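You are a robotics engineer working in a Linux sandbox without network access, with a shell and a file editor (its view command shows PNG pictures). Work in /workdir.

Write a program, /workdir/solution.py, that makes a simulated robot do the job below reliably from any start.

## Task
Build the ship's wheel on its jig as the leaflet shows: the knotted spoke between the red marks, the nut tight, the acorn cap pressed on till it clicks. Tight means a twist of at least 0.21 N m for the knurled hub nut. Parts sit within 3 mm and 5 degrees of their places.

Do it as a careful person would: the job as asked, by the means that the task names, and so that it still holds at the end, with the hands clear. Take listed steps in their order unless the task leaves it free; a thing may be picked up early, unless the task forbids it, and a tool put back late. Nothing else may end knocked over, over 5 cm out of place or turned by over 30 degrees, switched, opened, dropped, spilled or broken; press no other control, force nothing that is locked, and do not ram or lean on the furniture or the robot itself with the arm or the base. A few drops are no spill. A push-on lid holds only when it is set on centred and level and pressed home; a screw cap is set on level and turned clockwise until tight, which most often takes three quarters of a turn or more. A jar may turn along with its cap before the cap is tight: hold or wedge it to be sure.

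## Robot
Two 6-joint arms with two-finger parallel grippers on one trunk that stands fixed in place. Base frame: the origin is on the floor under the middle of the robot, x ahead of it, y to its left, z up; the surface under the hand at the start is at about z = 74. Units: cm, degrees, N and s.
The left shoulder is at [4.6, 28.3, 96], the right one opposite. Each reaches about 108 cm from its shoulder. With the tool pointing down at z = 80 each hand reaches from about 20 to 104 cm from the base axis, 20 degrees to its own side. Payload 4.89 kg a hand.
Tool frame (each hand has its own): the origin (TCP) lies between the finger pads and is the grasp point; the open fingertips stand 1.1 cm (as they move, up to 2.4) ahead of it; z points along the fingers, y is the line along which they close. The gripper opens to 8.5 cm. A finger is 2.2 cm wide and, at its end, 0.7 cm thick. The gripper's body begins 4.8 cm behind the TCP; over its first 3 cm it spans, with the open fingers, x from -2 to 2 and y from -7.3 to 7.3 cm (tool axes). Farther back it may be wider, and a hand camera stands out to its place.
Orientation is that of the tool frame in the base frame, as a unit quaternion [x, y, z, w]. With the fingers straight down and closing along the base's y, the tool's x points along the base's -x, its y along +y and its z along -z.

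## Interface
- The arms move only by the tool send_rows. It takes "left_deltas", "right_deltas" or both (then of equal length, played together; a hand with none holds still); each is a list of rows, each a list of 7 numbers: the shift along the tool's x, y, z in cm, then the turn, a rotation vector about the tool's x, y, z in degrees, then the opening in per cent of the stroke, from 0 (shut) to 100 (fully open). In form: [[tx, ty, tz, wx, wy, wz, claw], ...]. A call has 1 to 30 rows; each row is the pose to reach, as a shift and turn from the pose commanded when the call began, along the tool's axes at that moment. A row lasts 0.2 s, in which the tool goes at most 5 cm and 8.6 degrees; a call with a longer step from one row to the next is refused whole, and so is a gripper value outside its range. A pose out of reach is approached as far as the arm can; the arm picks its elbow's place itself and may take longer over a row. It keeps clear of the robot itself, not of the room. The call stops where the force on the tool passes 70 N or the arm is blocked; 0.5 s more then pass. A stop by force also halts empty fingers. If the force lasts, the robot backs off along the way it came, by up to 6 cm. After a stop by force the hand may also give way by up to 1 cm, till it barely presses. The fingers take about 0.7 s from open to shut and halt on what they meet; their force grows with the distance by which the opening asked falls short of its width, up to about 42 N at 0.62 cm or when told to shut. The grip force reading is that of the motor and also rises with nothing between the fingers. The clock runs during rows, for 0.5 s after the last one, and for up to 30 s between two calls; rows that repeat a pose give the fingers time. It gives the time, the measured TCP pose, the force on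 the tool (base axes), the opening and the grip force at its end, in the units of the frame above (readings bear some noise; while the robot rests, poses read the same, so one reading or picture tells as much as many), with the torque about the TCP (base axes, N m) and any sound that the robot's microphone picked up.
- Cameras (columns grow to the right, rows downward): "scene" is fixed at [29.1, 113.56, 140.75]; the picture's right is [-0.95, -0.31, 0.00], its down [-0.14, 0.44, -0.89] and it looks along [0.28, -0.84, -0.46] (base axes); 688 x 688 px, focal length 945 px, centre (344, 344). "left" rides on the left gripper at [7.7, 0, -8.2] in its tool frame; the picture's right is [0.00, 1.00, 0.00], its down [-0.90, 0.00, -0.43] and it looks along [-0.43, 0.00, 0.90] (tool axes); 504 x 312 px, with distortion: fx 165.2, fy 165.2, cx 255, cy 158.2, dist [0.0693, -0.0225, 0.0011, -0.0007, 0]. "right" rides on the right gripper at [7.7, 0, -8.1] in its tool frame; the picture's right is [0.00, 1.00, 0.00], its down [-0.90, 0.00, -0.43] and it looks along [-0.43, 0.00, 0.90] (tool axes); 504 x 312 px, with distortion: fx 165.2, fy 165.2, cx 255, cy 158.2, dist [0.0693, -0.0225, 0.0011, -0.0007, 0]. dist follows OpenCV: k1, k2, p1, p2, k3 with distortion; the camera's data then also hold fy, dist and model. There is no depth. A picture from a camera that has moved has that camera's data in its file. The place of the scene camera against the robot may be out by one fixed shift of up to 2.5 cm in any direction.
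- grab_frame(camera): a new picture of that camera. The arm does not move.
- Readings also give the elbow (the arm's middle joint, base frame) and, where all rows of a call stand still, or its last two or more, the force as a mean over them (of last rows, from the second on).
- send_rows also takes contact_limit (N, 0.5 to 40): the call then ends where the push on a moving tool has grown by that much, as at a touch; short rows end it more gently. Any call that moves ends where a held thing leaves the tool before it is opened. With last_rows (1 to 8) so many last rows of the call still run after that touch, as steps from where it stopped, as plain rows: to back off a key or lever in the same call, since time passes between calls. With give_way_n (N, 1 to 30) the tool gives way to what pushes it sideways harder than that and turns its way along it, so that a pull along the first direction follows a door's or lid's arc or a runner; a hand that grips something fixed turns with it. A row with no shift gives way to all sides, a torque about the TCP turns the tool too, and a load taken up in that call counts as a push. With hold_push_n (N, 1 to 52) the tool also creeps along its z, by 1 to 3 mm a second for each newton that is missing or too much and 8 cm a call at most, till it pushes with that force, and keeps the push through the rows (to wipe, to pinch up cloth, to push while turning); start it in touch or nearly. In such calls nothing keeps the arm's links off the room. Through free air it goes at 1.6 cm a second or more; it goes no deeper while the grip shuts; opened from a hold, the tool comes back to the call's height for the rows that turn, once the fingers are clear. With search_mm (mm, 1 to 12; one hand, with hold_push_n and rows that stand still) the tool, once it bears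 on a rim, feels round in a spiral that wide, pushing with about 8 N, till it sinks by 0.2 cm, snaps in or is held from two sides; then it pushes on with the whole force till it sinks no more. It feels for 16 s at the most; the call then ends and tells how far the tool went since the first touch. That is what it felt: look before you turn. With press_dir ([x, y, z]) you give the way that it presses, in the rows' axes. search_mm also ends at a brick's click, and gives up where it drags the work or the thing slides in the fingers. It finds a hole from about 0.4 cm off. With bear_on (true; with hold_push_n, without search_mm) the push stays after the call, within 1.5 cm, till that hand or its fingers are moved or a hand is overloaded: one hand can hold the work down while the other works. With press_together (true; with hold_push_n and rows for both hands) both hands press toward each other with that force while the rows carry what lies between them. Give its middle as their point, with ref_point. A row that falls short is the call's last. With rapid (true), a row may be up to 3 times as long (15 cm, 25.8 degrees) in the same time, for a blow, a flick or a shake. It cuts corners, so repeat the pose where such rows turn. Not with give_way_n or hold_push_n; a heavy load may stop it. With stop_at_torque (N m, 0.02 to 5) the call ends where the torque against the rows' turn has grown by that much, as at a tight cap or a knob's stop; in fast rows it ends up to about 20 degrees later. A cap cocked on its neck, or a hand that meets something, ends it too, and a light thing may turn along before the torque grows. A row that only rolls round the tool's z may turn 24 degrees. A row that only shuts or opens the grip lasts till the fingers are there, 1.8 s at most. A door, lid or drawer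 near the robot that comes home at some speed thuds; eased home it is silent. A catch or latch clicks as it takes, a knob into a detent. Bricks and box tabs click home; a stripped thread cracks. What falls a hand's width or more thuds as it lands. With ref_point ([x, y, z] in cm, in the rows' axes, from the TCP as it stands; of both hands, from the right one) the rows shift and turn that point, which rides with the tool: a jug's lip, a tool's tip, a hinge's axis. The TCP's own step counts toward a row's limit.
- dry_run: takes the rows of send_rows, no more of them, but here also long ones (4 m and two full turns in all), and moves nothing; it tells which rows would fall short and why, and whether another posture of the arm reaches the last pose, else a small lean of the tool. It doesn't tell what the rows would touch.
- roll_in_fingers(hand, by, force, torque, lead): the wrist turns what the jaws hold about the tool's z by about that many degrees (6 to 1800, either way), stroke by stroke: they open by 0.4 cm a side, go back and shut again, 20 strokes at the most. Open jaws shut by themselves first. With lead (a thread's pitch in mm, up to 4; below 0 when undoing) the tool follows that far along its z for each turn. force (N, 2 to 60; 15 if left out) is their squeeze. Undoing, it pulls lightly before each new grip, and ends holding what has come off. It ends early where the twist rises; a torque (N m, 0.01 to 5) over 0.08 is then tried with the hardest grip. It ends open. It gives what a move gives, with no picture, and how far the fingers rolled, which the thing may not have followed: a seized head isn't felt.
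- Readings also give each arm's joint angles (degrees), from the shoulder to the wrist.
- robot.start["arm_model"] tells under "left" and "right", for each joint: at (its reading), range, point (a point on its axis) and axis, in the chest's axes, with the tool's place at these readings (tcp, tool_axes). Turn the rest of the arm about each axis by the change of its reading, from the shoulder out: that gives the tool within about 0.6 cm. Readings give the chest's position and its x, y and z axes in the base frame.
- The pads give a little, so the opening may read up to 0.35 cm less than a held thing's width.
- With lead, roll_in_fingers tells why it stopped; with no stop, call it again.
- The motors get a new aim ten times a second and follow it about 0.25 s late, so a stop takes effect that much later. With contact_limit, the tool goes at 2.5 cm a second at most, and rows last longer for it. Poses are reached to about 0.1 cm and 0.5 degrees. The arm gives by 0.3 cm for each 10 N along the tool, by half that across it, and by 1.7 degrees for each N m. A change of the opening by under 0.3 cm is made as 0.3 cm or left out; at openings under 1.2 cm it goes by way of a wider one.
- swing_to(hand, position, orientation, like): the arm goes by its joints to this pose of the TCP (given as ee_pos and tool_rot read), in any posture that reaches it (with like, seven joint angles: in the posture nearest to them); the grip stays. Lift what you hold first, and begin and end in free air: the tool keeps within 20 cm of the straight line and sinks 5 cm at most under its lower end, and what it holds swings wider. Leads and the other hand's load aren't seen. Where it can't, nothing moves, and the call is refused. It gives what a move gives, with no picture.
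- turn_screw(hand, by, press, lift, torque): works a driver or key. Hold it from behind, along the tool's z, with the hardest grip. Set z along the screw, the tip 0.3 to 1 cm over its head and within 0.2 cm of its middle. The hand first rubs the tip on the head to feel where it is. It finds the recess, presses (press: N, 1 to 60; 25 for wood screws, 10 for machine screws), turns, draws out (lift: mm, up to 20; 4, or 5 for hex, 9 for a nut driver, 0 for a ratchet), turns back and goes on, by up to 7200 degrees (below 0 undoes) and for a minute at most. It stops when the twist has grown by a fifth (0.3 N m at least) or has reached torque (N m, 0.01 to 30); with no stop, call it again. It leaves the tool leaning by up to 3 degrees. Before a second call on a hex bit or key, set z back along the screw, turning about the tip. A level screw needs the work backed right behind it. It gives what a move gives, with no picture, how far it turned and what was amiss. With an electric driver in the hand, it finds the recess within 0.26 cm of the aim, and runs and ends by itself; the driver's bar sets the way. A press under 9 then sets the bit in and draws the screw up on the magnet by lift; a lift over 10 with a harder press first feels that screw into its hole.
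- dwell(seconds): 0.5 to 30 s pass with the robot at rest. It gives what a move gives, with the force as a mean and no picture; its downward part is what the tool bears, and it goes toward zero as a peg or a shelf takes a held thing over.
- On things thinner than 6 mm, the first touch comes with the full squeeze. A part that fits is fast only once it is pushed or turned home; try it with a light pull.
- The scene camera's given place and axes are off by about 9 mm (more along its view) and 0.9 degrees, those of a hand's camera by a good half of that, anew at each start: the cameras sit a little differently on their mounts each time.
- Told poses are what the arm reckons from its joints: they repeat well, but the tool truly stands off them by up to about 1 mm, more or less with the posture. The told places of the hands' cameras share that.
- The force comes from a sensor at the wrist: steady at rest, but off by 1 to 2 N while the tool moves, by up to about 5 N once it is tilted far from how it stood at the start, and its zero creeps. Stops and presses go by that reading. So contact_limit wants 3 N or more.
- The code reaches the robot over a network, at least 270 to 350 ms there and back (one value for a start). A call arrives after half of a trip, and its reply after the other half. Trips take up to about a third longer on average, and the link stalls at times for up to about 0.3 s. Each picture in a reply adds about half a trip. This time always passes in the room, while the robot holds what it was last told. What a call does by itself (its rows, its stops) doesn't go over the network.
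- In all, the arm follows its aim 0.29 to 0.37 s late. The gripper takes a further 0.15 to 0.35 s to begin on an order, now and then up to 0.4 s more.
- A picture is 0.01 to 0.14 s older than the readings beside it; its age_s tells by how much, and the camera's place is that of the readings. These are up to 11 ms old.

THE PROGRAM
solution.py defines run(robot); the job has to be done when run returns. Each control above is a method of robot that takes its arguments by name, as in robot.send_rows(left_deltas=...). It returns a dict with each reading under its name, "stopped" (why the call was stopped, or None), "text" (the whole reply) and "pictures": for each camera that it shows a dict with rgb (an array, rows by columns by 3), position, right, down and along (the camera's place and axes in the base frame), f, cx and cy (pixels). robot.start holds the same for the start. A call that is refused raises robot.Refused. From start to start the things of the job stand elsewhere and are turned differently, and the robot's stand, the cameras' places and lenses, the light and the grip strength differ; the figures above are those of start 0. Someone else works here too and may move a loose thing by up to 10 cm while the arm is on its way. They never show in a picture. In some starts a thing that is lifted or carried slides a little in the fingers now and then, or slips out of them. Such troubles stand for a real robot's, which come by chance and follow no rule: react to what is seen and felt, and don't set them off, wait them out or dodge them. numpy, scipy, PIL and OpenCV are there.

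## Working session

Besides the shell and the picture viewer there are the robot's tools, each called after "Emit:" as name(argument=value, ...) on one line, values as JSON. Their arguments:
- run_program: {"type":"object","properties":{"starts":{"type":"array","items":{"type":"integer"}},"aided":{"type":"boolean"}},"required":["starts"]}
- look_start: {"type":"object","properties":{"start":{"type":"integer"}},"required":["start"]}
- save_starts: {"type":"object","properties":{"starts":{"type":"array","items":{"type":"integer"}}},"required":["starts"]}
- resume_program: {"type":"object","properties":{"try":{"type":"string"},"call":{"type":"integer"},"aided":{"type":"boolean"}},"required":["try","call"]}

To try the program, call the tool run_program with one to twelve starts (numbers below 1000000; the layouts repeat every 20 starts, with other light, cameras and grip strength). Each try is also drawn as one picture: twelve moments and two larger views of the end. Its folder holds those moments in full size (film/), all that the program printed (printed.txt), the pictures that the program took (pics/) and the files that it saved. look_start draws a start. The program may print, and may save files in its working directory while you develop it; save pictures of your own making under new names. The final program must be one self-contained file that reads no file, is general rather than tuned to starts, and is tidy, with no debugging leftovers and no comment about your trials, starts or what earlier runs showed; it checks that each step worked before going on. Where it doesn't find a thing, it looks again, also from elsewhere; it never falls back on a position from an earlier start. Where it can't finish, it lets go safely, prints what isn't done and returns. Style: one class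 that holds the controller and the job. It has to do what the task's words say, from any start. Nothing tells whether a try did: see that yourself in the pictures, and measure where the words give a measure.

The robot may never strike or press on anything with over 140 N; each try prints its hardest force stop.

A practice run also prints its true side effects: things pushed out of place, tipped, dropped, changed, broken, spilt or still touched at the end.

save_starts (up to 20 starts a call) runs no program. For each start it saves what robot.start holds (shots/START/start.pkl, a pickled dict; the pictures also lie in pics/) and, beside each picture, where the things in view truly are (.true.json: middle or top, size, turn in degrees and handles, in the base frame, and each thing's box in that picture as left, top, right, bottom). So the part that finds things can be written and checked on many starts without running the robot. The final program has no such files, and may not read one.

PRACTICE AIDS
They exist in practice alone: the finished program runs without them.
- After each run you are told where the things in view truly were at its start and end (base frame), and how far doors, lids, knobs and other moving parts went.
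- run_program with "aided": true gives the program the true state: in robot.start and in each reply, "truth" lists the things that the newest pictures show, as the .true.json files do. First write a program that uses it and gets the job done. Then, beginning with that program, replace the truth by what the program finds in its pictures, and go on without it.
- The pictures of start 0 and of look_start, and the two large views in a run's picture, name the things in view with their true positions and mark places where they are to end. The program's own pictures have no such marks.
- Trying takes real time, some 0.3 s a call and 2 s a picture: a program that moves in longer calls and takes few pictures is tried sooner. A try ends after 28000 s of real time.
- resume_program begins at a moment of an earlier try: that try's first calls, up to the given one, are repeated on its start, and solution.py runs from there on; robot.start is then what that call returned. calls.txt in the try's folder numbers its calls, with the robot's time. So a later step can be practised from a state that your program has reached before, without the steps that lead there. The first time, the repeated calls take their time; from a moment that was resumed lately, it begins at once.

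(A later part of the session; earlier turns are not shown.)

```bash
cd /workdir; cp tmp/solution_031.py solution.py; cd dev; wc -l p1_shapes.py p2_vision.py p3_room.py p4_job.py; cat p4_job.py | sed -n 1,420p
```

```text
  297 p1_shapes.py
  606 p2_vision.py
  157 p3_room.py
  699 p4_job.py
 1759 total


# ---------------------------------------------------------------- the controller and the job

TIP = 40                # from this roll on, a finger can draw a part over on to its next face
NO_WAY = 99.0           # the cost of what can't be done
PATIENCE = 10           # so many moves in a row that seat nothing end the job
SLIDE = 1.4             # room is left for a part to slide this far in the fingers
# Places on the mat to look at, in the jig's frame.
LOOKOUTS = [(-3, 25), (8, 27), (-3, -25), (8, -27)]


class Stuck(Exception):
    """The job can't go on."""


class WheelBuilder:
    def __init__(self, robot):
        self.robot = robot
        self.reading = robot.start
        self.arms = {hand: arm_links(robot.start, hand) for hand in HANDS}
        self.mount = {hand: inv(self.tool(hand)) @ told_pose(robot.start["pictures"][hand]) for hand in HANDS}
        self.correction = {hand: np.eye(4) for hand in HANDS}
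        self.aim = {hand: self.tool(hand) for hand in HANDS}
        self.opening = {hand: STROKE for hand in HANDS}
        self.parked = set()
        self.sounds = ""
        self.jig = None
        self.mat = np.zeros((0, 2))     # points known to be on the mat
        self.loose = []                 # parts that lie about
        self.built = []                 # parts on their seats
        self.held = None                # the part in the fingers; its pose is in the tool frame
        self.last_seen = None           # where the part that was handled last may be
        self.mishaps = []               # where the fingers failed to get hold of a part
        self.open_seats = [(step, name, seat) for step, (name, seats) in enumerate(STEPS) for seat in seats]

    # ------------------------------------------------------------ moving

    def tool(self, hand):
        pose = frame(self.reading[hand + "_ee_pos"])
        pose[:3, :3] = Rotation.from_quat(self.reading[hand + "_tool_rot"]).as_matrix()
        return pose

    def width(self, hand):
        return self.reading[hand + "_grip_width"]

    def note(self, reply):
        self.reading = reply
        self.sounds += f" {reply.get('heard') or ''}"
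        if self.held:
            self.last_seen = carry(self.tool(self.held.hand), middle_of(self.held))
            if self.width(self.held.hand) < self.held.hold.width - 0.9:
                print(f"The {self.held.name} has slipped out of the fingers.")
                self.held = None

    def send(self, hand, poses, **options):
        """Plays these tool poses as rows and returns why they were stopped, if they were."""
        claw = float(np.clip(100 * self.opening[hand] / STROKE, 0, 100))
        most = 30 if options else 21
        while poses:
            batch, poses = poses[:most], poses[most:]
            rows = [[*map(float, to_twist(inv(self.aim[hand]) @ pose)), claw] for pose in batch]
            self.note(self.robot.send_rows(**{hand + "_deltas": rows}, **options))
            # The arm ends each call a little off its aim, mostly by chance, so only a share of that is believed.
            miss = to_twist(inv(batch[-1]) @ self.tool(hand))
            astray = self.reading["stopped"] or norm(miss[:3]) > 0.4 or norm(miss[3:]) > 2 or "search_mm" in options
            self.aim[hand] = batch[-1] @ from_twist(miss if astray else 0.3 * miss)
            if self.reading["stopped"]:
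                break
            if poses and astray:
                poses = way_between(self.arms[hand], self.aim[hand], poses[0], 0.3) + poses[1:]
        return self.reading["stopped"]

    def move(self, hand, *goals, step=3.5, **options):
        poses = [self.aim[hand]]
        for goal in goals:
            poses += way_between(self.arms[hand], poses[-1], goal, step)
        return self.send(hand, poses[1:], **options)

    def set_fingers(self, hand, opening):
        self.opening[hand] = opening
        self.send(hand, [self.aim[hand]])

    def floor(self):
        return self.jig[2, 3] - JIG_HEIGHT

    def obstacles(self, but=None):
        jig = carry(self.jig, JIG_POINTS)
        return np.vstack([jig] + [points_of(part) for part in self.built + self.loose if part is not but])

    def travel(self, hand, goal):
        """Takes a hand and what it holds to a goal, rising over whatever stands in the way and no higher."""
        self.park(HANDS[hand == "left"])
        self.parked.discard(hand)
        arm, start = self.arms[hand], self.aim[hand]
        way = [start] + way_between(arm, start, goal, 2.0 if self.held else 4.0)
        lifts = np.zeros(len(way))
        if self.jig is not None:
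            load = hand_points(max(self.width(hand), self.opening[hand]))
            load = np.vstack([load, points_of(self.held)]) if self.held else load
            top, margin = height_map(self.obstacles(), self.floor(), 1.4), 1.0 + SLIDE * bool(self.held)
            swept = way_between(arm, start, goal, 0.8)
            for i, pose in enumerate(swept):
                points = carry(pose, load)
                lack = (top(points) + margin - points[:, 2]).max()
                rows_off = np.abs(np.arange(len(way)) - (i + 1) / len(swept) * (len(way) - 1))
                if lack > 0.4:
                    lifts = np.maximum(lifts, lack - 1.5 * np.maximum(rows_off - 1.5, 0))
        way = [pulled_in(arm, raised(pose, lift)) for pose, lift in zip(way, lifts)]
        rise, descent = way[:1] * 2 * int(lifts[0] > 0), [way[-1], way[-1], goal] * int(lifts[-1] > 0)
        return not self.move(hand, *rise, *way[1:], *descent, step=4.4)

    def rise(self, hand, height):
        here = self.tool(hand)
        if here[2, 3] < TABLE + height:
            self.move(hand, pulled_in(self.arms[hand], raised(here, TABLE + height - here[2, 3])))

    def park(self, hand):
        if hand not in self.parked:
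            self.parked.add(hand)
            self.rise(hand, 20)
            self.move(hand, frame(self.arms[hand].base + (46, 0, 8)) @ DOWN)

    # ------------------------------------------------------------ looking

    def look(self, hand):
        picture = self.robot.grab_frame(camera=hand)["pictures"][hand]
        return make_view(picture, self.correction[hand], self.mount[hand], self.width(hand))

    def viewpoint(self, hand, spot, yaw, tilt, distance):
        """The tool pose that has a spot in the clear upper part of its picture."""
        tool = frame(yaw=yaw, pitch=-tilt) @ DOWN
        sight = carry(tool, self.mount[hand][:3, :3] @ (0, -0.15, 0.99))
        return frame(spot - distance * sight - carry(tool, self.mount[hand][:3, 3])) @ tool

    def look_at(self, spot, distance, yaw=0):
        """A view of a spot from the hand on its side."""
        hand = min(HANDS, key=lambda hand: norm(self.arms[hand].base - spot) + 8 * (hand in self.parked))
        poses = [self.viewpoint(hand, spot, yaw, tilt, distance) for tilt in (-10, 0, 10, 20, 30)]
        pose = next((pose for pose in poses if can_reach(self.arms[hand], pose)), poses[-1])
        self.opening[hand] = STROKE
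        self.travel(hand, pulled_in(self.arms[hand], pose))
        return self.look(hand)

    def locate_jig(self):
        near = np.array([75, 0, TABLE + TRAY + JIG_HEIGHT]) if self.jig is None else self.jig[:3, 3]
        for offset in ((0, 0, 0), (-10, 0, 0), (0, 15, 0), (0, -15, 0), (10, 0, 0), (-10, 25, 0), (-10, -25, 0)):
            jig = find_jig(self.look_at(near + offset, 36), self.assembly(), near, 36)
            if jig is not None:
                return self.place_jig(jig)
        raise Stuck("the jig isn't to be seen")

    def place_jig(self, jig):
        for part in self.built:
            part.pose = jig @ inv(self.jig) @ part.pose
        self.jig = jig

    def calibrate(self, hand):
        """Finds how the camera really sits on the hand, from views of the jig that differ in turn and tilt."""
        arm, centre = self.arms[hand], self.jig[:3, 3]
        bearing = posture(arm, frame(centre) @ DOWN).bearing
        views = [(yaw, self.viewpoint(hand, centre, bearing + yaw, tilt, 23))
                 for yaw, tilt in product(range(-120, 121, 30), (-30, -15, 0, 15, 30))]
        views = [(yaw, pose) for yaw, pose in views if can_reach(arm, pose) and pose[2, 3] > centre[2] + STUD_TOP + 3]
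        chosen = sorted(views, key=lambda view: abs(view[0]))[:1]
        while views and len(chosen) < 6:
            chosen.append(max(views, key=lambda view: min(turned_apart(view[1], other) for _, other in chosen)))
        sightings = []
        for _, pose in sorted(chosen, key=lambda view: view[0]):
            self.travel(hand, pose)
            view = self.look(hand)
            spans = (span(1.5, 0.3), span(1.5, 0.3), span(1.2, 0.6), [0], [0], [0])
            found = search(view, JIG, self.jig, self.jig, (1, 1, 1, 1, 1, 1), spans)
            if found.match > 0.4:
                sightings.append((view, found.pose))
        if len(sightings) < 4:
            return False
        correction, jig, error = hand_eye(sightings)
        if error < 0.5:
            self.correction[hand], self.jig = correction, jig
        return error < 0.5

    def assembly(self):
        """The jig with all that is seated on it, in the jig's frame."""
        return joined([JIG] + [moved(KINDS[part.name].shape, inv(self.jig) @ part.pose) for part in self.built])

    def sight_jig(self, view, blockers=()):
        """The jig as this very view has it, which is free of the arm's and the camera's errors."""
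        return fit([view], self.assembly(), self.jig, self.jig, (0.2, 0.2, 0.1, 0.15, 0.15, 0.3), blockers)

    def on_jig(self, part):
        return norm(middle_of(part)[:2] - self.jig[:2, 3]) < JIG_RADIUS

    def on_thread(self, part):
        return part.name == "nut" and norm(part.pose[:2, 3] - self.jig[:2, 3]) < 0.4

    def astray(self, part):
        """Whether a loose part lies on the jig, on other parts or on a wrong face."""
        return self.on_jig(part) or lean(part.pose) > 3 or part.pose[2, 3] > self.floor() + 0.6

    def lacking(self, name):
        return sum(entry[1] == name for entry in self.open_seats) > sum(part.name == name for part in self.loose)

    def mat_outline(self):
        """The lines that bound all that was seen on the mat, as rows of a normal and an offset."""
        return ConvexHull(np.vstack([self.mat, carry(self.jig, JIG_POINTS)[:, :2]])).equations

    def survey(self, name):
        """Looks for missing parts of a kind from several sides: where one was last seen, then all over the mat."""
        spots = list(carry(self.jig, [(0, 0, 0), (0, 27, 0), (0, -27, 0)]))
        if self.last_seen is not None:
            last = np.r_[self.last_seen[:2], self.jig[2, 3]]
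            spots = [last] + sorted(spots, key=lambda spot: norm(spot - last))
        for spot in spots:
            if not self.lacking(name):
                return
            views = [self.look_at(spot + (x, y, 0), 21) for x, y in ((0, 0), (0, 10), (0, -10), (7, 0), (-7, 0))]
            for view in views:
                self.take_stock(view, set(KINDS) - {name})
            for _ in range(3):
                part = self.lacking(name) and self.find_missing(views, name, spot)
                if not part:
                    break
                self.loose = [other for other in self.loose if norm(middle_of(other) - middle_of(part)) > 1] + [part]
            for view in views * self.lacking(name):
                self.take_stock(view, {name})

    def find_missing(self, views, name, spot):
        known = self.built + self.loose
        found = [find_stray(views, self.jig, name, known, spot, self.mat_outline())]
        if KINDS[name].is_round and norm(spot - self.jig[:3, 3]) < JIG_RADIUS:
            found.append(find_on_hub(views, self.jig, name, known))
        return max(filter(None, found), key=lambda part: part.match, default=None)

    def take_stock(self, view, names):
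        """Brings the list of loose parts up to date with what a view shows lying upright on the mat."""
        assembly = [moved_solids(self.assembly().solids, self.jig)]
        for part in self.loose:
            found = fit_lying(view, part.name, part.pose, 0.3, assembly + solids_of(without(self.loose, part)))
            if found.count > 0.6 * part.count and found.match < 0.35:
                self.loose = without(self.loose, part)
        for part in recognise(view, self.jig, names & {name for _, name, _ in self.open_seats}, assembly):
            rivals = [other for other in self.loose if overlap(part, other)]
            if part.name in names and all(part.match * part.count > other.match * other.count
                                          and not self.astray(other) for other in rivals):
                self.loose = without(self.loose, *rivals) + [part]
                self.mat = np.vstack([self.mat, points_of(part)[::4, :2]])

    # ------------------------------------------------------------ planning

    def room_for(self, tool, opening, others):
        """How far the hand would be from other things; less than none if it would dig into the mat."""
        if carry(tool, hand_points(opening))[:, 2].min() < self.floor() + 0.05:
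            return -1.0
        return hand_room(tool, opening, others) if len(others) else 1.0

    def pick_ups(self, part, others, sites):
        """The ways to take a part where it lies, each with its cost."""
        face, ways = upper_face(part), []
        if face and part.name == "hub plate":
            return ways
        away = norm(others - middle_of(part), axis=1)
        through = KINDS[part.name].is_round * (norm(carry(inv(part.pose), others)[:, :2], axis=1) < 0.8)
        others, askew = others[(away < 18) & (through == 0)], wrap(roll_of(part) - 90 * face)
        for site, hand, turn, tilt in product(sites, HANDS, grip_turns(part.name, face), TILTS):
            arm, best, level = self.arms[hand], SimpleNamespace(cost=NO_WAY), askew * np.cos(np.radians(turn))
            for cost, roll, gap, back in concessions(level):
                if cost >= best.cost:
                    break
                hold = grip(part.name, site, face, turn, tilt, roll, gap, back)
                tool = part.pose @ hold.before
                if hold.firm and can_reach(arm, tool, raised(tool, 3)):
                    room = self.room_for(tool, hold.opening, others)
                    cost += 12 * max(0.45 - room, 0)
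                    if room > 0.08 and cost < best.cost:
                        best = SimpleNamespace(hand=hand, hold=hold, cost=cost)
            if best.cost < NO_WAY:
                tool = part.pose @ best.hold.before
                best.cost += abs(tilt) / 10 + norm(arm.base - tool[:3, 3]) / 50 + abs(posture(arm, tool).roll) / 300
                best.cost += 6 * sum(norm(tool[:2, 3] - spot) < 1.2 for spot in self.mishaps)
                best.cost += (site is not KINDS[part.name].sites[0]) + site.is_round
                ways.append(best)
        return ways

    def put_downs(self, name, target, others, sites, tilts=TILTS):
        """The ways to hold a part on a target pose, each with its cost."""
        kind, ways = KINDS[name], []
        others = others[norm(others - carry(target, kind.middle), axis=1) < 18]
        beside = others[norm(others[:, :2] - target[:2, 3], axis=1) > 1] if kind.is_round else others
        for site, hand, turn, tilt in product(sites, HANDS, grip_turns(name), tilts):
            hold = grip(name, site, 0, turn, tilt)
            tool = target @ hold.after
            if can_reach(self.arms[hand], tool, raised(tool, kind.hover)):
                if not len(beside) or hand_room(tool, hold.opening, beside) > -0.15:
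                    cost = abs(posture(self.arms[hand], tool).roll) / 300 + 1.5 * (turn == 180 and "spoke" in name)
                    ways.append(SimpleNamespace(hand=hand, hold=hold, cost=cost))
        return ways

    @staticmethod
    def best_pair(name, pick_ups, put_downs, to_seat=True):
        """The cheapest grip that serves both to take a part and to put it down. A seat calls for a full, square one."""
        pick_ups = [up for up in pick_ups if not to_seat or abs(up.hold.roll) <= 5 and up.hold.back < 0.3]
        pairs = [SimpleNamespace(cost=up.cost + down.cost, hand=up.hand, hold=up.hold,
                                 spin=down.hold.turn - up.hold.turn)
                 for up, down in product(pick_ups, put_downs)
                 if up.hand == down.hand and up.hold.tilt == down.hold.tilt and up.hold.site is down.hold.site
                 and (KINDS[name].is_round or up.hold.turn == down.hold.turn)]
        return min(pairs, key=lambda pair: pair.cost, default=SimpleNamespace(cost=NO_WAY))

    def free_places(self, name, others, most):
        """Poses in which a part could lie on the mat, clear of everything else; so many of them at most."""
        kind, top, places = KINDS[name], height_map(others, self.floor(), 1.4), []
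        spots = carry(self.jig, list(product(span(18, 1.5), span(39, 1.5), [0])))
        spots = spots[norm(spots - self.jig[:3, 3], axis=1) > JIG_RADIUS, :2]
        for yaw in [0] if kind.is_round else range(0, 360, 30):
            points = carry(lying_pose(name, (0, 0), yaw, 0), kind.points[::3])[:, :2] + spots[:, None]
            free = (top(points).max(1) < self.floor() + 0.3) & (beyond(self.mat_outline(), points).max(1) < 0.5)
            places += [lying_pose(name, spot, yaw, self.floor()) for spot in spots[free]]
        return [places[i] for i in np.random.default_rng(0).permutation(len(places))[:most]]

    def relay(self, part, put_downs):
        """The best move to a place on the mat from which the part can be taken to one of its seats."""
        others, sites = self.obstacles(but=part), KINDS[part.name].sites
        pick_ups = self.pick_ups(part, others, sites)
        best = SimpleNamespace(cost=NO_WAY)
        for place in self.free_places(part.name, others, 60) if pick_ups else []:
            first = self.best_pair(part.name, pick_ups, self.put_downs(part.name, place, others, sites), False)
            first.cost += 2 + norm(carry(place, KINDS[part.name].middle) - middle_of(part)) / 40
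            if first.cost < best.cost:
                there = SimpleNamespace(name=part.name, pose=place)
                first.cost += self.best_pair(part.name, self.pick_ups(there, others, sites[:1]), put_downs).cost
                if first.cost < best.cost:
                    best, best.target, best.entry = first, place @ frame(yaw=first.spin), None
        return best

    def can_lean(self, hand, tool):
        """Whether a leaning hand reaches a pose with ease, and keeps off the leaflet that stands behind the jig."""
        arm = self.arms[hand]
        farthest = carry(tool, [(0, 0, -arm.hand), self.mount[hand][:3, 3]])[:, 0].max()
        return farthest < self.jig[0, 3] + JIG_RADIUS and can_reach(arm, tool, raised(tool, 5), spare=3)

    def upending(self, cap):
        """The best move that takes a toppled cap by its sides, the hand leaning toward its dome, and swings it upright.

        Where there is no room for that, the cap is first laid in the open with its dome toward the robot.
        """
        kind, others = KINDS[cap.name], self.obstacles(but=cap)
        near = cKDTree(others[:, :2])
        places = self.free_places(cap.name, others, 200)
        places.sort(key=lambda place: norm(place[:3, 3] - middle_of(cap)) / 10 - min(near.query(place[:2, 3])[0], 10))
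        stands = [(2 + angle / 10, spin, angle) for spin, angle in product(range(0, 360, 30), (0, 10, 20))]
        best = SimpleNamespace(cost=NO_WAY)
        for way in self.pick_ups(cap, others, kind.sites):
            if abs(way.hold.tilt) > 15 and not self.can_lean(way.hand, cap.pose @ way.hold.before):
                continue
            for (rank, place), (cost, spin, angle) in product(enumerate(places[:30]), stands + [(40, 270, 90)]):
                target = place @ frame(yaw=spin, roll=angle)
                target = raised(target, self.floor() - carry(target, kind.points)[:, 2].min())
                tool = target @ way.hold.after
                cost += way.cost + rank / 10 + (180 - lean(tool)) / 4 + abs(posture(self.arms[way.hand], tool).roll) / 100
                if cost < best.cost and lean(tool) > 125 and self.can_lean(way.hand, tool):
                    if self.room_for(tool, way.hold.opening, others) > 0.8:
                        best = SimpleNamespace(cost=cost, hand=way.hand, hold=way.hold, target=target, entry=None)
        return best

    def righting(self, part):
        """The best move that takes a part lying on a wrong face and stands it on its edge, tipped toward upright."""
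        kind, others, face = KINDS[part.name], self.obstacles(but=part), upper_face(part)
        pick_ups = self.pick_ups(part, others, kind.sites)
        for way in pick_ups:    # pushed off its middle, a part tends to slew rather than tip
            way.cost += norm(way.hold.site.pose[:2, 3] - kind.sites[0].pose[:2, 3]) * 2
        pick_ups.sort(key=lambda way: way.cost)
        places, mat, near = self.free_places(part.name, others, 150), self.mat_outline(), cKDTree(others[:, :2])
        best = SimpleNamespace(cost=NO_WAY)
        for way, roll in product(pick_ups[:8], {1: [TIP], 2: [TIP, -TIP], 3: [-TIP]}[face]):
            arm, hold = self.arms[way.hand], way.hold
            load = np.vstack([kind.points, carry(hold.after, hand_points(hold.width + 0.5))])
            for place, spin in product(places, range(0, 360, 90) if kind.is_round else [0]):
                centre = place @ frame(yaw=spin) @ hold.site.pose
                target = centre @ frame((0, 0.5 * np.sign(roll), 0), roll=roll - 90 * face) @ inv(hold.site.pose)
                target = raised(target, self.floor() - carry(target, load)[:, 2].min())
                tool = target @ hold.after
                if self.can_lean(way.hand, tool):
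                    cost = way.cost + abs(hold.tilt) / 5 + norm(centre[:3, 3] - middle_of(part)) / 30
                    cost += abs(posture(arm, tool).roll - posture(arm, part.pose @ hold.before).roll) / 100
                    cost += max(5 - near.query(carry(place, kind.middle)[:2])[0], 0)
                    if cost < best.cost:
                        end = drawn_over(tool)[-1]
                        room = min(hand_room(tool, hold.opening, others), hand_room(end, hold.opening, others),
                                   2 - beyond(mat, carry(end, hand_points(hold.opening)[:6])[:, :2]).max())
                        cost += 3 * max(1.5 - room, 0) ** 2 + NO_WAY * (room < 0)
                    if cost < best.cost:
                        best = SimpleNamespace(cost=cost, hand=way.hand, hold=hold, target=target, entry=None)
        return best

    def plan(self):
        """The next move: a part, how to hold it, and its seat or a place on the mat from which that can be reached."""
        step, name, _ = self.open_seats[0]
        parts = [part for part in self.loose if part.name == name]
        seats = [entry for entry in self.open_seats if entry[1] == name]
        if not parts:
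            raise Stuck(f"no {name} is to be seen")
        site, tilts = KINDS[name].sites[:1], TILTS[:1] if name in ("nut", "cap") else TILTS
        ups = [self.pick_ups(part, self.obstacles(but=part), site) for part in parts]
        downs = [[self.put_downs(name, self.jig @ seat, self.obstacles(but=part), site, tilts) for _, _, seat in seats]
                 for part in parts]
        moves = [[self.best_pair(name, up, down) for down in row] for up, row in zip(ups, downs)]
        costs = np.array([[min(move.cost, 12) + 5 * (not up) - 30 * (entry[0] == step) - 60 * self.astray(part)
                           for move, entry in zip(row, seats)] for part, row, up in zip(parts, moves, ups)])
        matched = [(i, j) for i, j in zip(*linear_sum_assignment(costs))
                   if seats[j][0] == step or self.astray(parts[i])]
        spare = product(range(len(parts)), [j for j, entry in enumerate(seats) if entry[0] == step])
        for i, j in sorted(matched, key=lambda pair: costs[pair]) + sorted(set(spare) - set(matched)):
            move = moves[i][j] if seats[j][0] == step else SimpleNamespace(cost=NO_WAY)
            if move.cost < NO_WAY:
                move.entry, move.target = seats[j], self.jig @ seats[j][2] @ frame(yaw=move.spin)
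            if upper_face(parts[i]):
                move = self.upending(parts[i]) if name == "cap" else self.righting(parts[i])
            elif move.cost > 9:
                move = min(move, self.relay(parts[i], downs[i][j]), key=lambda move: move.cost)
```

```bash
cd /workdir/dev; sed -n 420,700p p4_job.py
```

```text
                move = min(move, self.relay(parts[i], downs[i][j]), key=lambda move: move.cost)
            if move.cost < NO_WAY:
                move.part = parts[i]
                return move
        raise Stuck(f"no {name} can be brought to its seat")

    # ------------------------------------------------------------ handling parts

    def pick(self, hand, part, hold):
        """Takes a part and lifts it free. False if it isn't where it was last seen, or doesn't come along."""
        kind = KINDS[part.name]
        self.opening[hand] = hold.opening
        arrived = self.travel(hand, part.pose @ hold.before @ frame((0, 0, -3.5)))
        self.loose, self.last_seen = without(self.loose, part), middle_of(part)
        blockers = [moved_solids(self.assembly().solids, self.jig)] + solids_of(self.loose)
        found = fit_lying(self.look(hand), part.name, part.pose, blockers=blockers)
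        if not arrived or found.match < kind.least_match - 0.08:
            return False
        goal = found.pose @ hold.before
        self.move(hand, goal @ frame((0, 0, -kind.height - 0.3)))
        self.move(hand, goal, step=0.4, contact_limit=8)
        if self.tool(hand)[2, 3] < goal[2, 3] + 0.7:
            self.set_fingers(hand, 0)
        if self.opening[hand] or abs(self.width(hand) - hold.width + 0.05) > 0.45:
            self.mishaps.append(goal[:2, 3])
            self.release(hand)
            return False
        in_hand = inv(self.tool(hand)) @ goal @ inv(hold.after)
        self.held = SimpleNamespace(name=part.name, hand=hand, hold=hold, pose=in_hand)
        if self.on_thread(part):
            return True
        aside = self.way_out(new_part(part.name, found))
        here = self.aim[hand]
        way = [raised(here, 0.9), frame(aside) @ raised(here, 0.9)] if aside.any() else []
        way.append(pulled_in(self.arms[hand], frame(aside) @ raised(here, 3)))
        if self.move(hand, *way, step=0.5, contact_limit=14) and self.held:
            self.mishaps.append(goal[:2, 3])
            self.release(hand)
        return self.held is not None

    def way_out(self, part):
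        """The least level shift that takes a part out from under the handles of the wheel."""
        over = [points_of(other) for other in self.built]
        beside = [points_of(other) for other in self.loose]
        own = points_of(part)[:, :2]
        if not over or self.on_jig(part):
            return np.zeros(3)
        over, beside = (cKDTree(np.vstack(points)[:, :2]) for points in (over, over + beside))
        shifts = [np.zeros(3)] + [polar(r, a) for r in (0.7, 1.4, 2.1, 2.8) for a in range(0, 360, 30)]
        outward = middle_of(part) - self.jig[:3, 3]
        shifts = [shift for shift in shifts if shift @ outward >= 0]
        return max(shifts, key=lambda shift: min(over.query(own + shift[:2])[0].min(), 0.8)
                   + min(beside.query(own + shift[:2])[0].min(), 0.5) - 0.05 * norm(shift))

    def sight_held(self, view):
        """Measures how the part sits in the fingers, in which it may have slid or swung. False if that stays unsure."""
        found = fit_held(view, self.held.name, view.tool @ self.held.pose, self.held.hold.site)
        shift = norm(carry(inv(view.tool) @ found.pose, KINDS[self.held.name].middle) - middle_of(self.held))
        if found.match > 0.4:
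            self.held.pose = inv(view.tool) @ found.pose
        # A nut or a cap is too small to show which way it slid.
        return found.match > 0.4 and (shift < 0.35 or self.held.name not in ("nut", "cap"))

    def line_up(self, hand, target):
        """Brings the held part right over its target and returns the tool's pose for seating it, or None."""
        kind = KINDS[self.held.name]
        in_jig = inv(self.jig) @ target
        self.travel(hand, pulled_in(self.arms[hand], raised(target @ inv(self.held.pose), kind.hover + SLIDE)))
        for _ in range(4):
            if not self.held:
                return None
            view = self.look(hand)
            if not self.sight_held(view):
                return None
            jig = self.sight_jig(view, [moved_solids(kind.shape.solids, view.tool @ self.held.pose)])
            goal = jig.pose @ in_jig @ inv(self.held.pose)
            if jig.match < 0.35 or not can_reach(self.arms[hand], goal, spare=0.3):
                return None
            error = to_twist(inv(view.tool) @ raised(goal, kind.hover))
            self.move(hand, raised(goal, kind.hover))
            if norm(error[:3]) < 0.3 and norm(error[3:]) < 1.5:
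                break
        return goal if self.held else None

    def lower(self, hand, goal):
        """Lowers the held part, feeling for its way if it catches, and tells whether it got down to the goal."""
        self.move(hand, raised(goal, -0.5), step=0.16, contact_limit=9)
        if self.held and self.tool(hand)[2, 3] > goal[2, 3] + 0.3:
            down = [float(x) for x in -self.aim[hand][2, :3]]
            self.send(hand, [self.aim[hand]] * 5, hold_push_n=10, search_mm=2.5, press_dir=down)
        return self.tool(hand)[2, 3] < goal[2, 3] + 0.3

    def release(self, hand):
        self.held = None
        self.set_fingers(hand, self.opening[hand] or self.width(hand) + 1.0)
        self.move(hand, pulled_in(self.arms[hand], self.aim[hand] @ frame((0, 0, -3.5))), step=1.0)

    def lay_down(self, hand, place):
        """Lays the held part on the mat."""
        name = self.held.name
        self.travel(hand, raised(place @ inv(self.held.pose), 2.5))
        if self.held:
            self.sight_held(self.look(hand))
            self.move(hand, raised(place @ inv(self.held.pose), -0.6), step=0.25, contact_limit=6)
            self.release(hand)
            found = fit_lying(self.look(hand), name, place, blockers=solids_of(self.loose))
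            if found.match > 0.68:
                self.loose.append(new_part(name, found))

    def tip_over(self, hand, target):
        """Stands the held part on its edge. A cap rights itself from there; others are drawn over by the upper finger."""
        name, goal = self.held.name, target @ self.held.hold.after
        self.travel(hand, raised(goal, 2.5))
        if self.held:
            if self.move(hand, goal, step=0.25, contact_limit=5):
                self.move(hand, raised(self.aim[hand], 0.3))
            if name != "cap":
                self.held = None
                self.set_fingers(hand, self.width(hand) + 0.45)
                self.move(hand, *drawn_over(self.aim[hand]), step=0.25, contact_limit=6)
            self.release(hand)

    def set_aside(self):
        """Lays the held part on the nearest free place, or else down where it is."""
        hand, name = self.held.hand, self.held.name
        here, others = self.tool(hand) @ self.held.pose, self.obstacles()
        places = self.free_places(name, others, 400)
        if KINDS[name].is_round:
            places = [place @ frame(yaw=heading(here)) for place in places]
        places.sort(key=lambda place: norm(carry(place, KINDS[name].middle) - self.last_seen)
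                    + abs(wrap(heading(place) - heading(here))) / 15)
        for place in places:
            tool = place @ inv(self.held.pose)
            room = hand_room(tool, self.width(hand) + 1, others)
            if room > 0.3 and can_reach(self.arms[hand], tool, raised(tool, 3)):
                self.lay_down(hand, place)
                return
        self.move(hand, raised(self.aim[hand], self.floor() - here[2, 3]), step=0.25, contact_limit=6)
        self.release(hand)

    def draw_out(self, hand, height):
        """Lifts the held part straight up. If it is wedged, it is let go rather than dragging the jig along."""
        self.move(hand, raised(self.aim[hand], 0.4), step=0.2)
        if self.move(hand, raised(self.aim[hand], height), step=0.4, contact_limit=10) and self.held:
            self.release(hand)

    def insert(self, hand, target):
        """Brings the held part down to its seat, or to the thread. The tool's pose for the seat, or None."""
        name = self.held.name
        for _ in range(3):
            goal = self.line_up(hand, target)
            self.sounds = ""
            if goal is None or self.lower(hand, raised(goal, {"nut": THREAD, "cap": 0.2}.get(name, 0))):
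                return goal
            if self.held:
                self.draw_out(hand, KINDS[name].hover)
            if not self.held:
                return goal
        return None

    def seat(self, hand, part, target):
        """Puts the held part into its seat, makes it fast, lets go, and checks that it sits there."""
        name = part.name
        goal = target @ inv(self.held.pose) if self.on_thread(part) else self.insert(hand, target)
        if goal is None:
            return False
        if name == "nut" and self.held:
            self.tighten(hand, goal @ self.held.pose @ self.held.hold.after)
        self.release(hand)
        if name == "cap":
            return self.press_home(hand, target)
        return (self.sits(self.look(hand), name, target)
                or self.sits(self.look_at(carry(target, KINDS[name].middle), 18), name, target, last=True))

    def tighten(self, hand, goal):
        """Runs the nut down its thread till it bears on the plate with the twist asked for."""
        start, self.held = raised(goal, THREAD), None
        if norm(self.aim[hand][:3, 3] - start[:3, 3]) > 0.25:
            self.set_fingers(hand, self.width(hand) + 0.8)
            self.move(hand, start)
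        for _ in range(5):
            self.note(self.robot.roll_in_fingers(hand=hand, by=900, lead=PITCH_MM, torque=NUT_TORQUE))
            self.aim[hand], self.opening[hand] = self.tool(hand), self.width(hand)
            if "torque" in (self.reading["stopped"] or "") and self.tool(hand)[2, 3] < goal[2, 3] + 0.45:
                return
        raise Stuck("the nut doesn't come tight")

    def press_home(self, hand, target):
        """Presses on the cap's dome with shut fingertips, harder each time, and tells whether it clicked on."""
        top = frame(carry(target, (0, 0, KINDS["cap"].height + FINGER_TIP)), heading(self.aim[hand])) @ DOWN
        self.set_fingers(hand, 0)
        self.move(hand, raised(top, 1.2))
        touched = self.move(hand, raised(top, -0.5), step=0.16, contact_limit=5)
        for force in (20, 35, 50):
            if touched and "snap" not in self.sounds:
                self.send(hand, [self.aim[hand]] * 12, hold_push_n=force)
        self.move(hand, raised(self.aim[hand], 4), step=1.0)
        self.aim[hand] = self.tool(hand)
        if touched and "snap" not in self.sounds:
            raise Stuck("the cap doesn't click on")
        if touched:
            self.built.append(SimpleNamespace(name="cap", pose=target))
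        return bool(touched)

    def sits(self, view, name, target, last=False):
        """Whether a part is seen in its seat, neither shifted nor standing proud; if so it counts as built."""
        kind = KINDS[name]
        jig = self.sight_jig(view, [moved_solids(kind.shape.solids, target)]).pose
        expected = jig @ inv(self.jig) @ target
        pivot, blockers = expected @ frame(kind.middle), [moved_solids(self.assembly().solids, jig)]
        spin = 1e-3 if kind.is_round else 2
        level = fit([view], kind.shape, expected, pivot, (0.3, 0.3, 0.02, 0.2, 0.2, spin), blockers)
        free = fit([view], kind.shape, expected, pivot, (0.3, 0.3, 0.3, 2, 2, spin), blockers)
        shifts = [carry(found.pose, kind.points) - carry(expected, kind.points) for found in (level, free)]
        proud = shifts[1][:, 2].max() > 0.3 and free.match > level.match + 0.1
        if level.match < 0.35 or norm(shifts[0], axis=1).max() > 0.28 or proud:
            if last and free.match > 0.45:
                self.loose.append(new_part(name, free))
            return False
        level.pose = self.jig @ inv(jig) @ level.pose
        self.built.append(new_part(name, level))
        return True

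    # ------------------------------------------------------------ the job

    def prepare(self):
        self.locate_jig()
        for hand in sorted(HANDS, key=lambda hand: hand in self.parked):
            self.opening[hand] = STROKE
            if not self.calibrate(hand):
                self.locate_jig()
                if not self.calibrate(hand):
                    raise Stuck(f"the {hand} camera doesn't show the jig clearly")
        for x, y in sorted(LOOKOUTS, key=lambda spot: spot[1] * (1 if "left" in self.parked else -1)):
            self.take_stock(self.look_at(carry(self.jig, (x, y, 0)), 25), set(KINDS))

    def next_move(self):
        """Brings one part to its seat or nearer to it. True if it is seated."""
        self.survey(self.open_seats[0][1])
        move = self.plan()
        taken = self.pick(move.hand, move.part, move.hold)
        if taken and move.hold.face:
            self.tip_over(move.hand, move.target)
        elif taken and move.entry is None:
            self.lay_down(move.hand, move.target)
        elif taken and self.seat(move.hand, move.part, move.target):
            self.open_seats, self.last_seen = without(self.open_seats, move.entry), None
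            return True
        elif self.held:
            print(f"The {self.held.name} can't be seated as it is held, so it is laid down to be taken anew.")
            self.set_aside()
        self.rise(move.hand, 14)
        if taken and (move.entry or self.on_jig(move.part)):
            self.check_jig()
        return False

    def check_jig(self):
        """Looks whether the jig still stands where it stood."""
        found = self.sight_jig(self.look_at(self.jig[:3, 3], 30))
        if found.match < 0.4:
            self.locate_jig()

    def build(self):
        try:
            self.prepare()
            while self.open_seats:
                if not any(self.next_move() for _ in range(PATIENCE)):
                    raise Stuck("too many moves in a row went wrong")
            print("The wheel is built: the nut is tight and the cap has clicked on.")
        except (Stuck, self.robot.Refused) as trouble:
            print(f"Stopped: {trouble}. Not done: {', '.join(name for _, name, _ in self.open_seats)}.")
        with suppress(self.robot.Refused):
            if self.held:
                self.set_aside()
            for hand in HANDS:
                self.park(hand)


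def run(robot):
    WheelBuilder(robot).build()
```

```bash
cd /workdir/dev; cat p3_room.py; cat dv.py; cat events.py; ls ../runs/032_start6011 | head -30
```

```text
# ---------------------------------------------------------------- reach, room and grips

TILTS = (0, 8, -8, 15, -15, 22, -22, 30, -30, 38, -38)
ROLLS = (0, 5, -5, 10, -10, 15, -15)


def arm_links(start, hand):
    """The lengths that limit an arm's reach, from its joint model."""
    model = start["arm_model"][hand]
    joints, across = np.array(model["point"]), np.array(model["axis"][1])
    along = np.array(model["tool_axes"][2])
    wrist = joints[6] + along * ((joints[5] - joints[6]) @ along)

    def length(a, b):
        return norm(np.cross(b - a, across))

    return SimpleNamespace(base=np.r_[joints[0, :2], joints[1, 2]] + start["chest position"],
                           offset=(wrist - joints[0]) @ across, forearm_end=length(joints[4], wrist),
                           span=length(joints[1], joints[3]) + length(joints[3], joints[4]),
                           hand=(model["tcp"] - wrist) @ along, inward=1 if hand == "right" else -1)


def posture(arm, pose):
    """At a tool pose: the stretch the arm has to spare, its wrist's roll, its plane's bearing, its forearm's height."""
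    wrist = pose[:3, 3] - arm.hand * pose[:3, 2] - arm.base
    bearing = np.degrees(np.arctan2(wrist[1], wrist[0]) - np.arcsin(arm.offset / max(np.hypot(*wrist[:2]), 20)))
    across = polar(1, bearing + 90)
    ahead = np.cross(pose[:3, 2], across)
    ahead /= norm(ahead)
    forearm_end = wrist - arm.forearm_end * ahead
    return SimpleNamespace(spare=arm.span - norm(forearm_end - arm.offset * across), bearing=bearing,
                           roll=np.degrees(np.arctan2(pose[:3, 1] @ ahead, -pose[:3, 0] @ ahead)),
                           height=forearm_end[2] + arm.base[2] - TABLE)


def can_reach(arm, *poses, spare=1.1):
    """Whether these poses lie within the arm's stretch and roll, and keep it clear of the table and the other arm."""
    return all(stand.spare > spare and abs(stand.roll) < 170 - 2 * spare and stand.height > 14
               and arm.inward * stand.bearing < MOST_INWARD for stand in (posture(arm, pose) for pose in poses))


def pulled_in(arm, pose):
    """The pose, drawn toward the shoulder as far as it is out of reach."""
    stand = posture(arm, pose)
    return frame(polar(1.05 * min(stand.spare - 1.0, 0), stand.bearing)) @ pose


def way_between(arm, start, goal, step):
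    """Poses one row apart. The tool turns about the vertical whichever way its wrist allows."""
    first, last = posture(arm, start), posture(arm, goal)
    by_wrist = first.roll - last.roll + last.bearing - first.bearing
    swing = by_wrist + wrap(heading(goal) - heading(start) - by_wrist)
    rest = np.r_[0, 0, 0, to_twist(inv(frame(yaw=swing) @ start) @ goal)[3:]]
    shift = goal[:3, 3] - start[:3, 3]
    count = int(np.ceil(max(norm(shift) / step, (abs(swing) + norm(rest)) / 7.6, 1)))
    poses = []
    for share in np.arange(1, count + 1) / count:
        pose = frame(yaw=share * swing) @ start @ from_twist(share * rest)
        pose[:3, 3] = start[:3, 3] + share * shift
        poses.append(pose)
    return poses


def hand_tiers(opening):
    """The hand as boxes that widen toward the wrist: half their size along x and y, and their end along z."""
    half = opening / 2
    return [(1.1, half + 0.75, FINGER_TIP), (1.1, half + 1.3, 1.8), (1.3, half + 1.6, 0.2),
            (2, half + 2.8, -1.6), (2, 7.3, -4.8)]


def hand_points(opening):
    """The lowest corners of the fingers, their links and the camera, in the tool frame."""
    tiers = hand_tiers(opening) + [(1.1, opening / 2, FINGER_TIP)]
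    return np.array([(sx * x, sy * y, z) for x, y, z in tiers for sx in (-1, 0, 1) for sy in (-1, 1)]
                    + [(x, y, -5.5) for x in (5, 7.5, 10) for y in (-2, 0, 2)])


def hand_room(tool, opening, points):
    """How far the nearest of these points is from the hand, the space between its fingers included."""
    x, y, z = carry(inv(tool), points).T
    gaps = [np.maximum(np.maximum(np.abs(x) - a, np.abs(y) - b), z - c).min()
            for a, b, c in hand_tiers(opening) + [(3.8, 3.8, -4.8)]]
    return min(*gaps, np.sqrt((x - 7.7) ** 2 + y ** 2 + (z + 8.2) ** 2).min() - 3)


def height_map(points, floor, margin):
    """A function that gives the top of what stands within a margin of each place."""
    origin = points[:, :2].min(0) - 2 * margin
    cells = ((points[:, :2] - origin) / 0.4).astype(int)
    tops = np.full(cells.max(0) + int(5 * margin) + 2, floor, np.float32)
    np.maximum.at(tops, tuple(cells.T), points[:, 2])
    tops = cv2.dilate(tops, np.uint8(ring(0, margin / 2)))

    def top(places):
        index = np.clip(((places[..., :2] - origin) / 0.4).astype(int), 0, np.array(tops.shape) - 1)
        return tops[index[..., 0], index[..., 1]]

    return top


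def roll_of(part):
    """By how much a part is rolled about its length."""
    up = (part.pose @ KINDS[part.name].sites[0].pose)[2, :3]
    return np.degrees(np.arctan2(-up[1], up[2]))


def upper_face(part):
    """By how many quarter turns about its length a part lies off upright."""
    if part.name in ("hub plate", "nut") and lean(part.pose) < 70:
        return 0
    return round(roll_of(part) / 90) % 4


def grip_turns(name, face=0):
    if KINDS[name].is_round and face == 0:
        return range(0, 360, 30)
    return (90, 270) if name == "cap" else (0, 180)


def drawn_over(tool):
    """The poses by which a leaning tool's upper finger follows a part over its edge."""
    side = -tool[:2, 1] * tool[2, 1]
    return [frame((*(across * side / norm(side)), up)) @ tool for across, up in ((1.4, 0.1), (2.4, 0.45))]


def grip(name, site, face, turn, tilt, roll=0, gap=0.5, back=0.0):
    """How a part is taken: the tool in the part's frame before and after the pads square it up, and their opening.

    With a tilt the fingers point away from the camera's side; a roll leans the line along which they close.
    They stop short of the part's underside by back. firm tells whether they reach down far enough to hold it.
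    """
    width, height = site.size[face % 2], site.size[1 - face % 2]
    angles = np.radians(np.abs([tilt, roll]))
    (cos_tilt, cos_roll), (sin_tilt, sin_roll) = np.cos(angles), np.sin(angles)
    depth = (KINDS[name].sites[0].size[1 - face % 2] / 2 - 0.15 - 1.1 * sin_tilt) / cos_tilt
    if face:    # held by its upper part, it can be stood on its edge
        depth = min(depth, 0.35 if KINDS[name].is_round else 0.2)
    depth -= back
    spread = width if site.is_round else width * cos_roll + height * sin_roll
    least = 0.15 if site.is_round else 0.5 - (height * cos_roll - width * sin_roll) / 2
    centre = site.pose @ frame(roll=90 * face) @ frame(yaw=turn, pitch=-tilt)
    tool = DOWN @ frame((0, 0, depth - FINGER_TIP))
    return SimpleNamespace(before=centre @ frame(roll=roll) @ tool, after=centre @ tool, opening=spread + 2 * gap,
                           width=width, site=site, face=face, turn=turn, tilt=tilt, roll=roll, back=back,
                           firm=depth + 0.6 * sin_tilt >= least)


def concessions(level):
    """What a grip may give up where room is short, cheapest first: its cost, then grip's roll, gap and back.

    level is the roll at which the fingers would close along a level line.
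    """
    rolls = ROLLS + tuple(level + roll for roll in ROLLS if abs(level + roll) > 18)
    return sorted((min(abs(roll) / 3, 5 + abs(roll) / 20) + 6 * (0.5 - gap) + 4 * back, roll, gap, back)
                  for roll, gap, back in product(rolls, (0.5, 0.25), (0, 0.2, 0.45, 0.7, 0.95)))
import pickle,time,sys,os,glob
for _f in sorted(glob.glob('/workdir/dev/p[0-9]_*.py')):
    exec(compile(open(_f).read(),_f,'exec'))
def overlay(view,items,sc=3):
    im=cv2.resize(np.clip(view.rgb*1.2,0,255).astype(np.uint8),None,fx=sc,fy=sc,interpolation=cv2.INTER_CUBIC)
    for body,pose,col,*bl in items:
        e=visible_edges(view,body,pose,bl[0] if bl else ())
        for a in project(view,carry(pose,e[:,:3])): cv2.circle(im,tuple(((a+.5)*sc-.5).round().astype(int).tolist()),1,col,-1)
    return im[:,:,::-1]
def tool(last,h):
    T=np.eye(4); T[:3,:3]=Rotation.from_quat(last[h+'_tool_rot']).as_matrix(); T[:3,3]=last[h+'_ee_pos']; return T
def grid(ims,out='/workdir/tmp/m.png',cols=2):
    H=max(i.shape[0] for i in ims); W=max(i.shape[1] for i in ims)
    ims=[np.pad(i,((0,H-i.shape[0]),(0,W-i.shape[1]),(0,0))) for i in ims]
    while len(ims)%cols: ims.append(0*ims[0])
    cv2.imwrite(out,np.vstack([np.hstack(ims[i:i+cols]) for i in range(0,len(ims),cols)]))
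np.set_printoptions(precision=2, suppress=True, linewidth=200)
def rundir(r): return glob.glob(f'/workdir/runs/{r:03d}_*')[0] if isinstance(r,int) else r
def calls(r):
    f=open(rundir(r)+'/calls.pkl','rb'); out=[]
    try:
        while True: out.append(pickle.load(f))
    except (EOFError,pickle.UnpicklingError): pass
    return out
def state(r,n):
    b=WheelBuilder.__new__(WheelBuilder); vars(b).update(pickle.load(open(rundir(r)+f'/state_{n}.pkl','rb'))); vars(b).setdefault('mishaps', []); return b
def view_at(C,b,i):
    h=C[i][1]['camera']; j=i
    while h+'_grip_width' not in C[j][2]: j-=1
    return make_view(C[i][2]['pictures'][h],b.correction[h],b.mount[h],C[j][2][h+'_grip_width'])
def rundir(r):
    if isinstance(r,int): return sorted(glob.glob(f'/workdir/runs/{r:03d}_*'))[0]
    return r if r.startswith('/') else glob.glob(f'/workdir/runs/{r}')[0]
def calls(r,upto=None):
    f=open(rundir(r)+'/calls.pkl','rb'); out=[]
    try:
        while upto is None or len(out)<=upto: out.append(pickle.load(f))
    except (EOFError,pickle.UnpicklingError): pass
    return out
def crop(v,label='',box=(60,280,110,400),sc=2,items=()):
    im=overlay(v,items,sc).copy()[box[0]*sc:box[1]*sc,box[2]*sc:box[3]*sc].copy()
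    cv2.putText(im,str(label),(5,20),0,0.7,(0,255,0),2); return im
def dataset(what,pattern='*'):
    for f in sorted(glob.glob(f'/workdir/data/{pattern}.pkl')):
        for rec in pickle.load(open(f,'rb')):
            if rec['what']==what:
                v=rec['view']; v.rgb=rgb=v.rgb.astype(np.float32)
                v.channels=edge_channels(rgb)
                yield SimpleNamespace(**rec)
def upgrade(b):
    for h in HANDS: b.arms[h].inward=1 if h=='right' else -1
    return b
_state=state
def state(r,n): return upgrade(_state(r,n))
"""One line per move that was not plain."""
import sys,re,glob
for d in sorted(sum((glob.glob('/workdir/runs/'+a) for a in sys.argv[1:]),[])):
    import os
    T=open(d+('/log.txt' if os.path.exists(d+'/log.txt') else '/printed.txt')).read()
    out=[]; n=0; searches=0
    for m in re.split(r'(?m)^STATE ',T)[1:]:
        n+=1; st=m.split()[0]; ev=[]
        pl=re.search(r'plan\(\) -> \{cost=([\d.]+) hand=(\w).*tilt=(-?\d+) roll=(-?\d+).*?part=\{name=(\w+)',m)
        searches+=len(re.findall('search_mm',m))
        for l in m.split('\n'):
            if 'left the tool' in l or 'thud' in l:
                g=re.search(r'#(\d+) \w+ \w n=(\d+).*?(\[[-\d., ]+\])',l); ev.append(f"{'DROP' if 'left the tool' in l else 'thud'}#{g.group(1)} n={g.group(2)} {g.group(3)} {(re.search(r'row ([0-9]+)',l) or [0,''])[1]}")
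            elif re.match(r'(pick|line_up|lower|sits|press_home|fetch)\(.*-> (False|None)',l): ev.append(l.split('(')[0]+'!')
            elif re.match(r'(set_aside|lay_down|draw_out|tip_over|find_jig)\(',l): ev.append(l.split('(')[0])
            elif l.startswith('FORCED DROP'): ev.append('F'+l[l.index('['):])
            elif l.startswith('find_stray'): ev.append('stray:'+(' '.join(re.search(r'(l[\d.]+)\] match=([\d.]+)',l).groups()) if 'None' not in l else '-'))
            elif l.startswith('Stopped') or 'Error' in l: ev.append(l[:60])
        if ev: out.append(f"  @{st} {pl.group(5)+' '+pl.group(2)+' t'+pl.group(3)+' r'+pl.group(4) if pl else ''}: "+', '.join(ev))
    print(d.split('/')[-1],'moves',n,'searches',searches,'BUILT' if 'wheel is built' in T else 'FAILED')
    last=None
    for o in out:
        k=re.sub(r'@\d+','',o)
        if k!=last: print(o)
        last=k
calls.pkl
calls.txt
film
film.png
log.txt
pics
printed.txt
solution.py
state_108.pkl
state_155.pkl
state_171.pkl
state_188.pkl
state_232.pkl
state_251.pkl
state_274.pkl
state_293.pkl
state_314.pkl
state_335.pkl
state_356.pkl
state_377.pkl
state_396.pkl
state_41.pkl
state_417.pkl
state_438.pkl
state_57.pkl
state_75.pkl
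state_92.pkl
```

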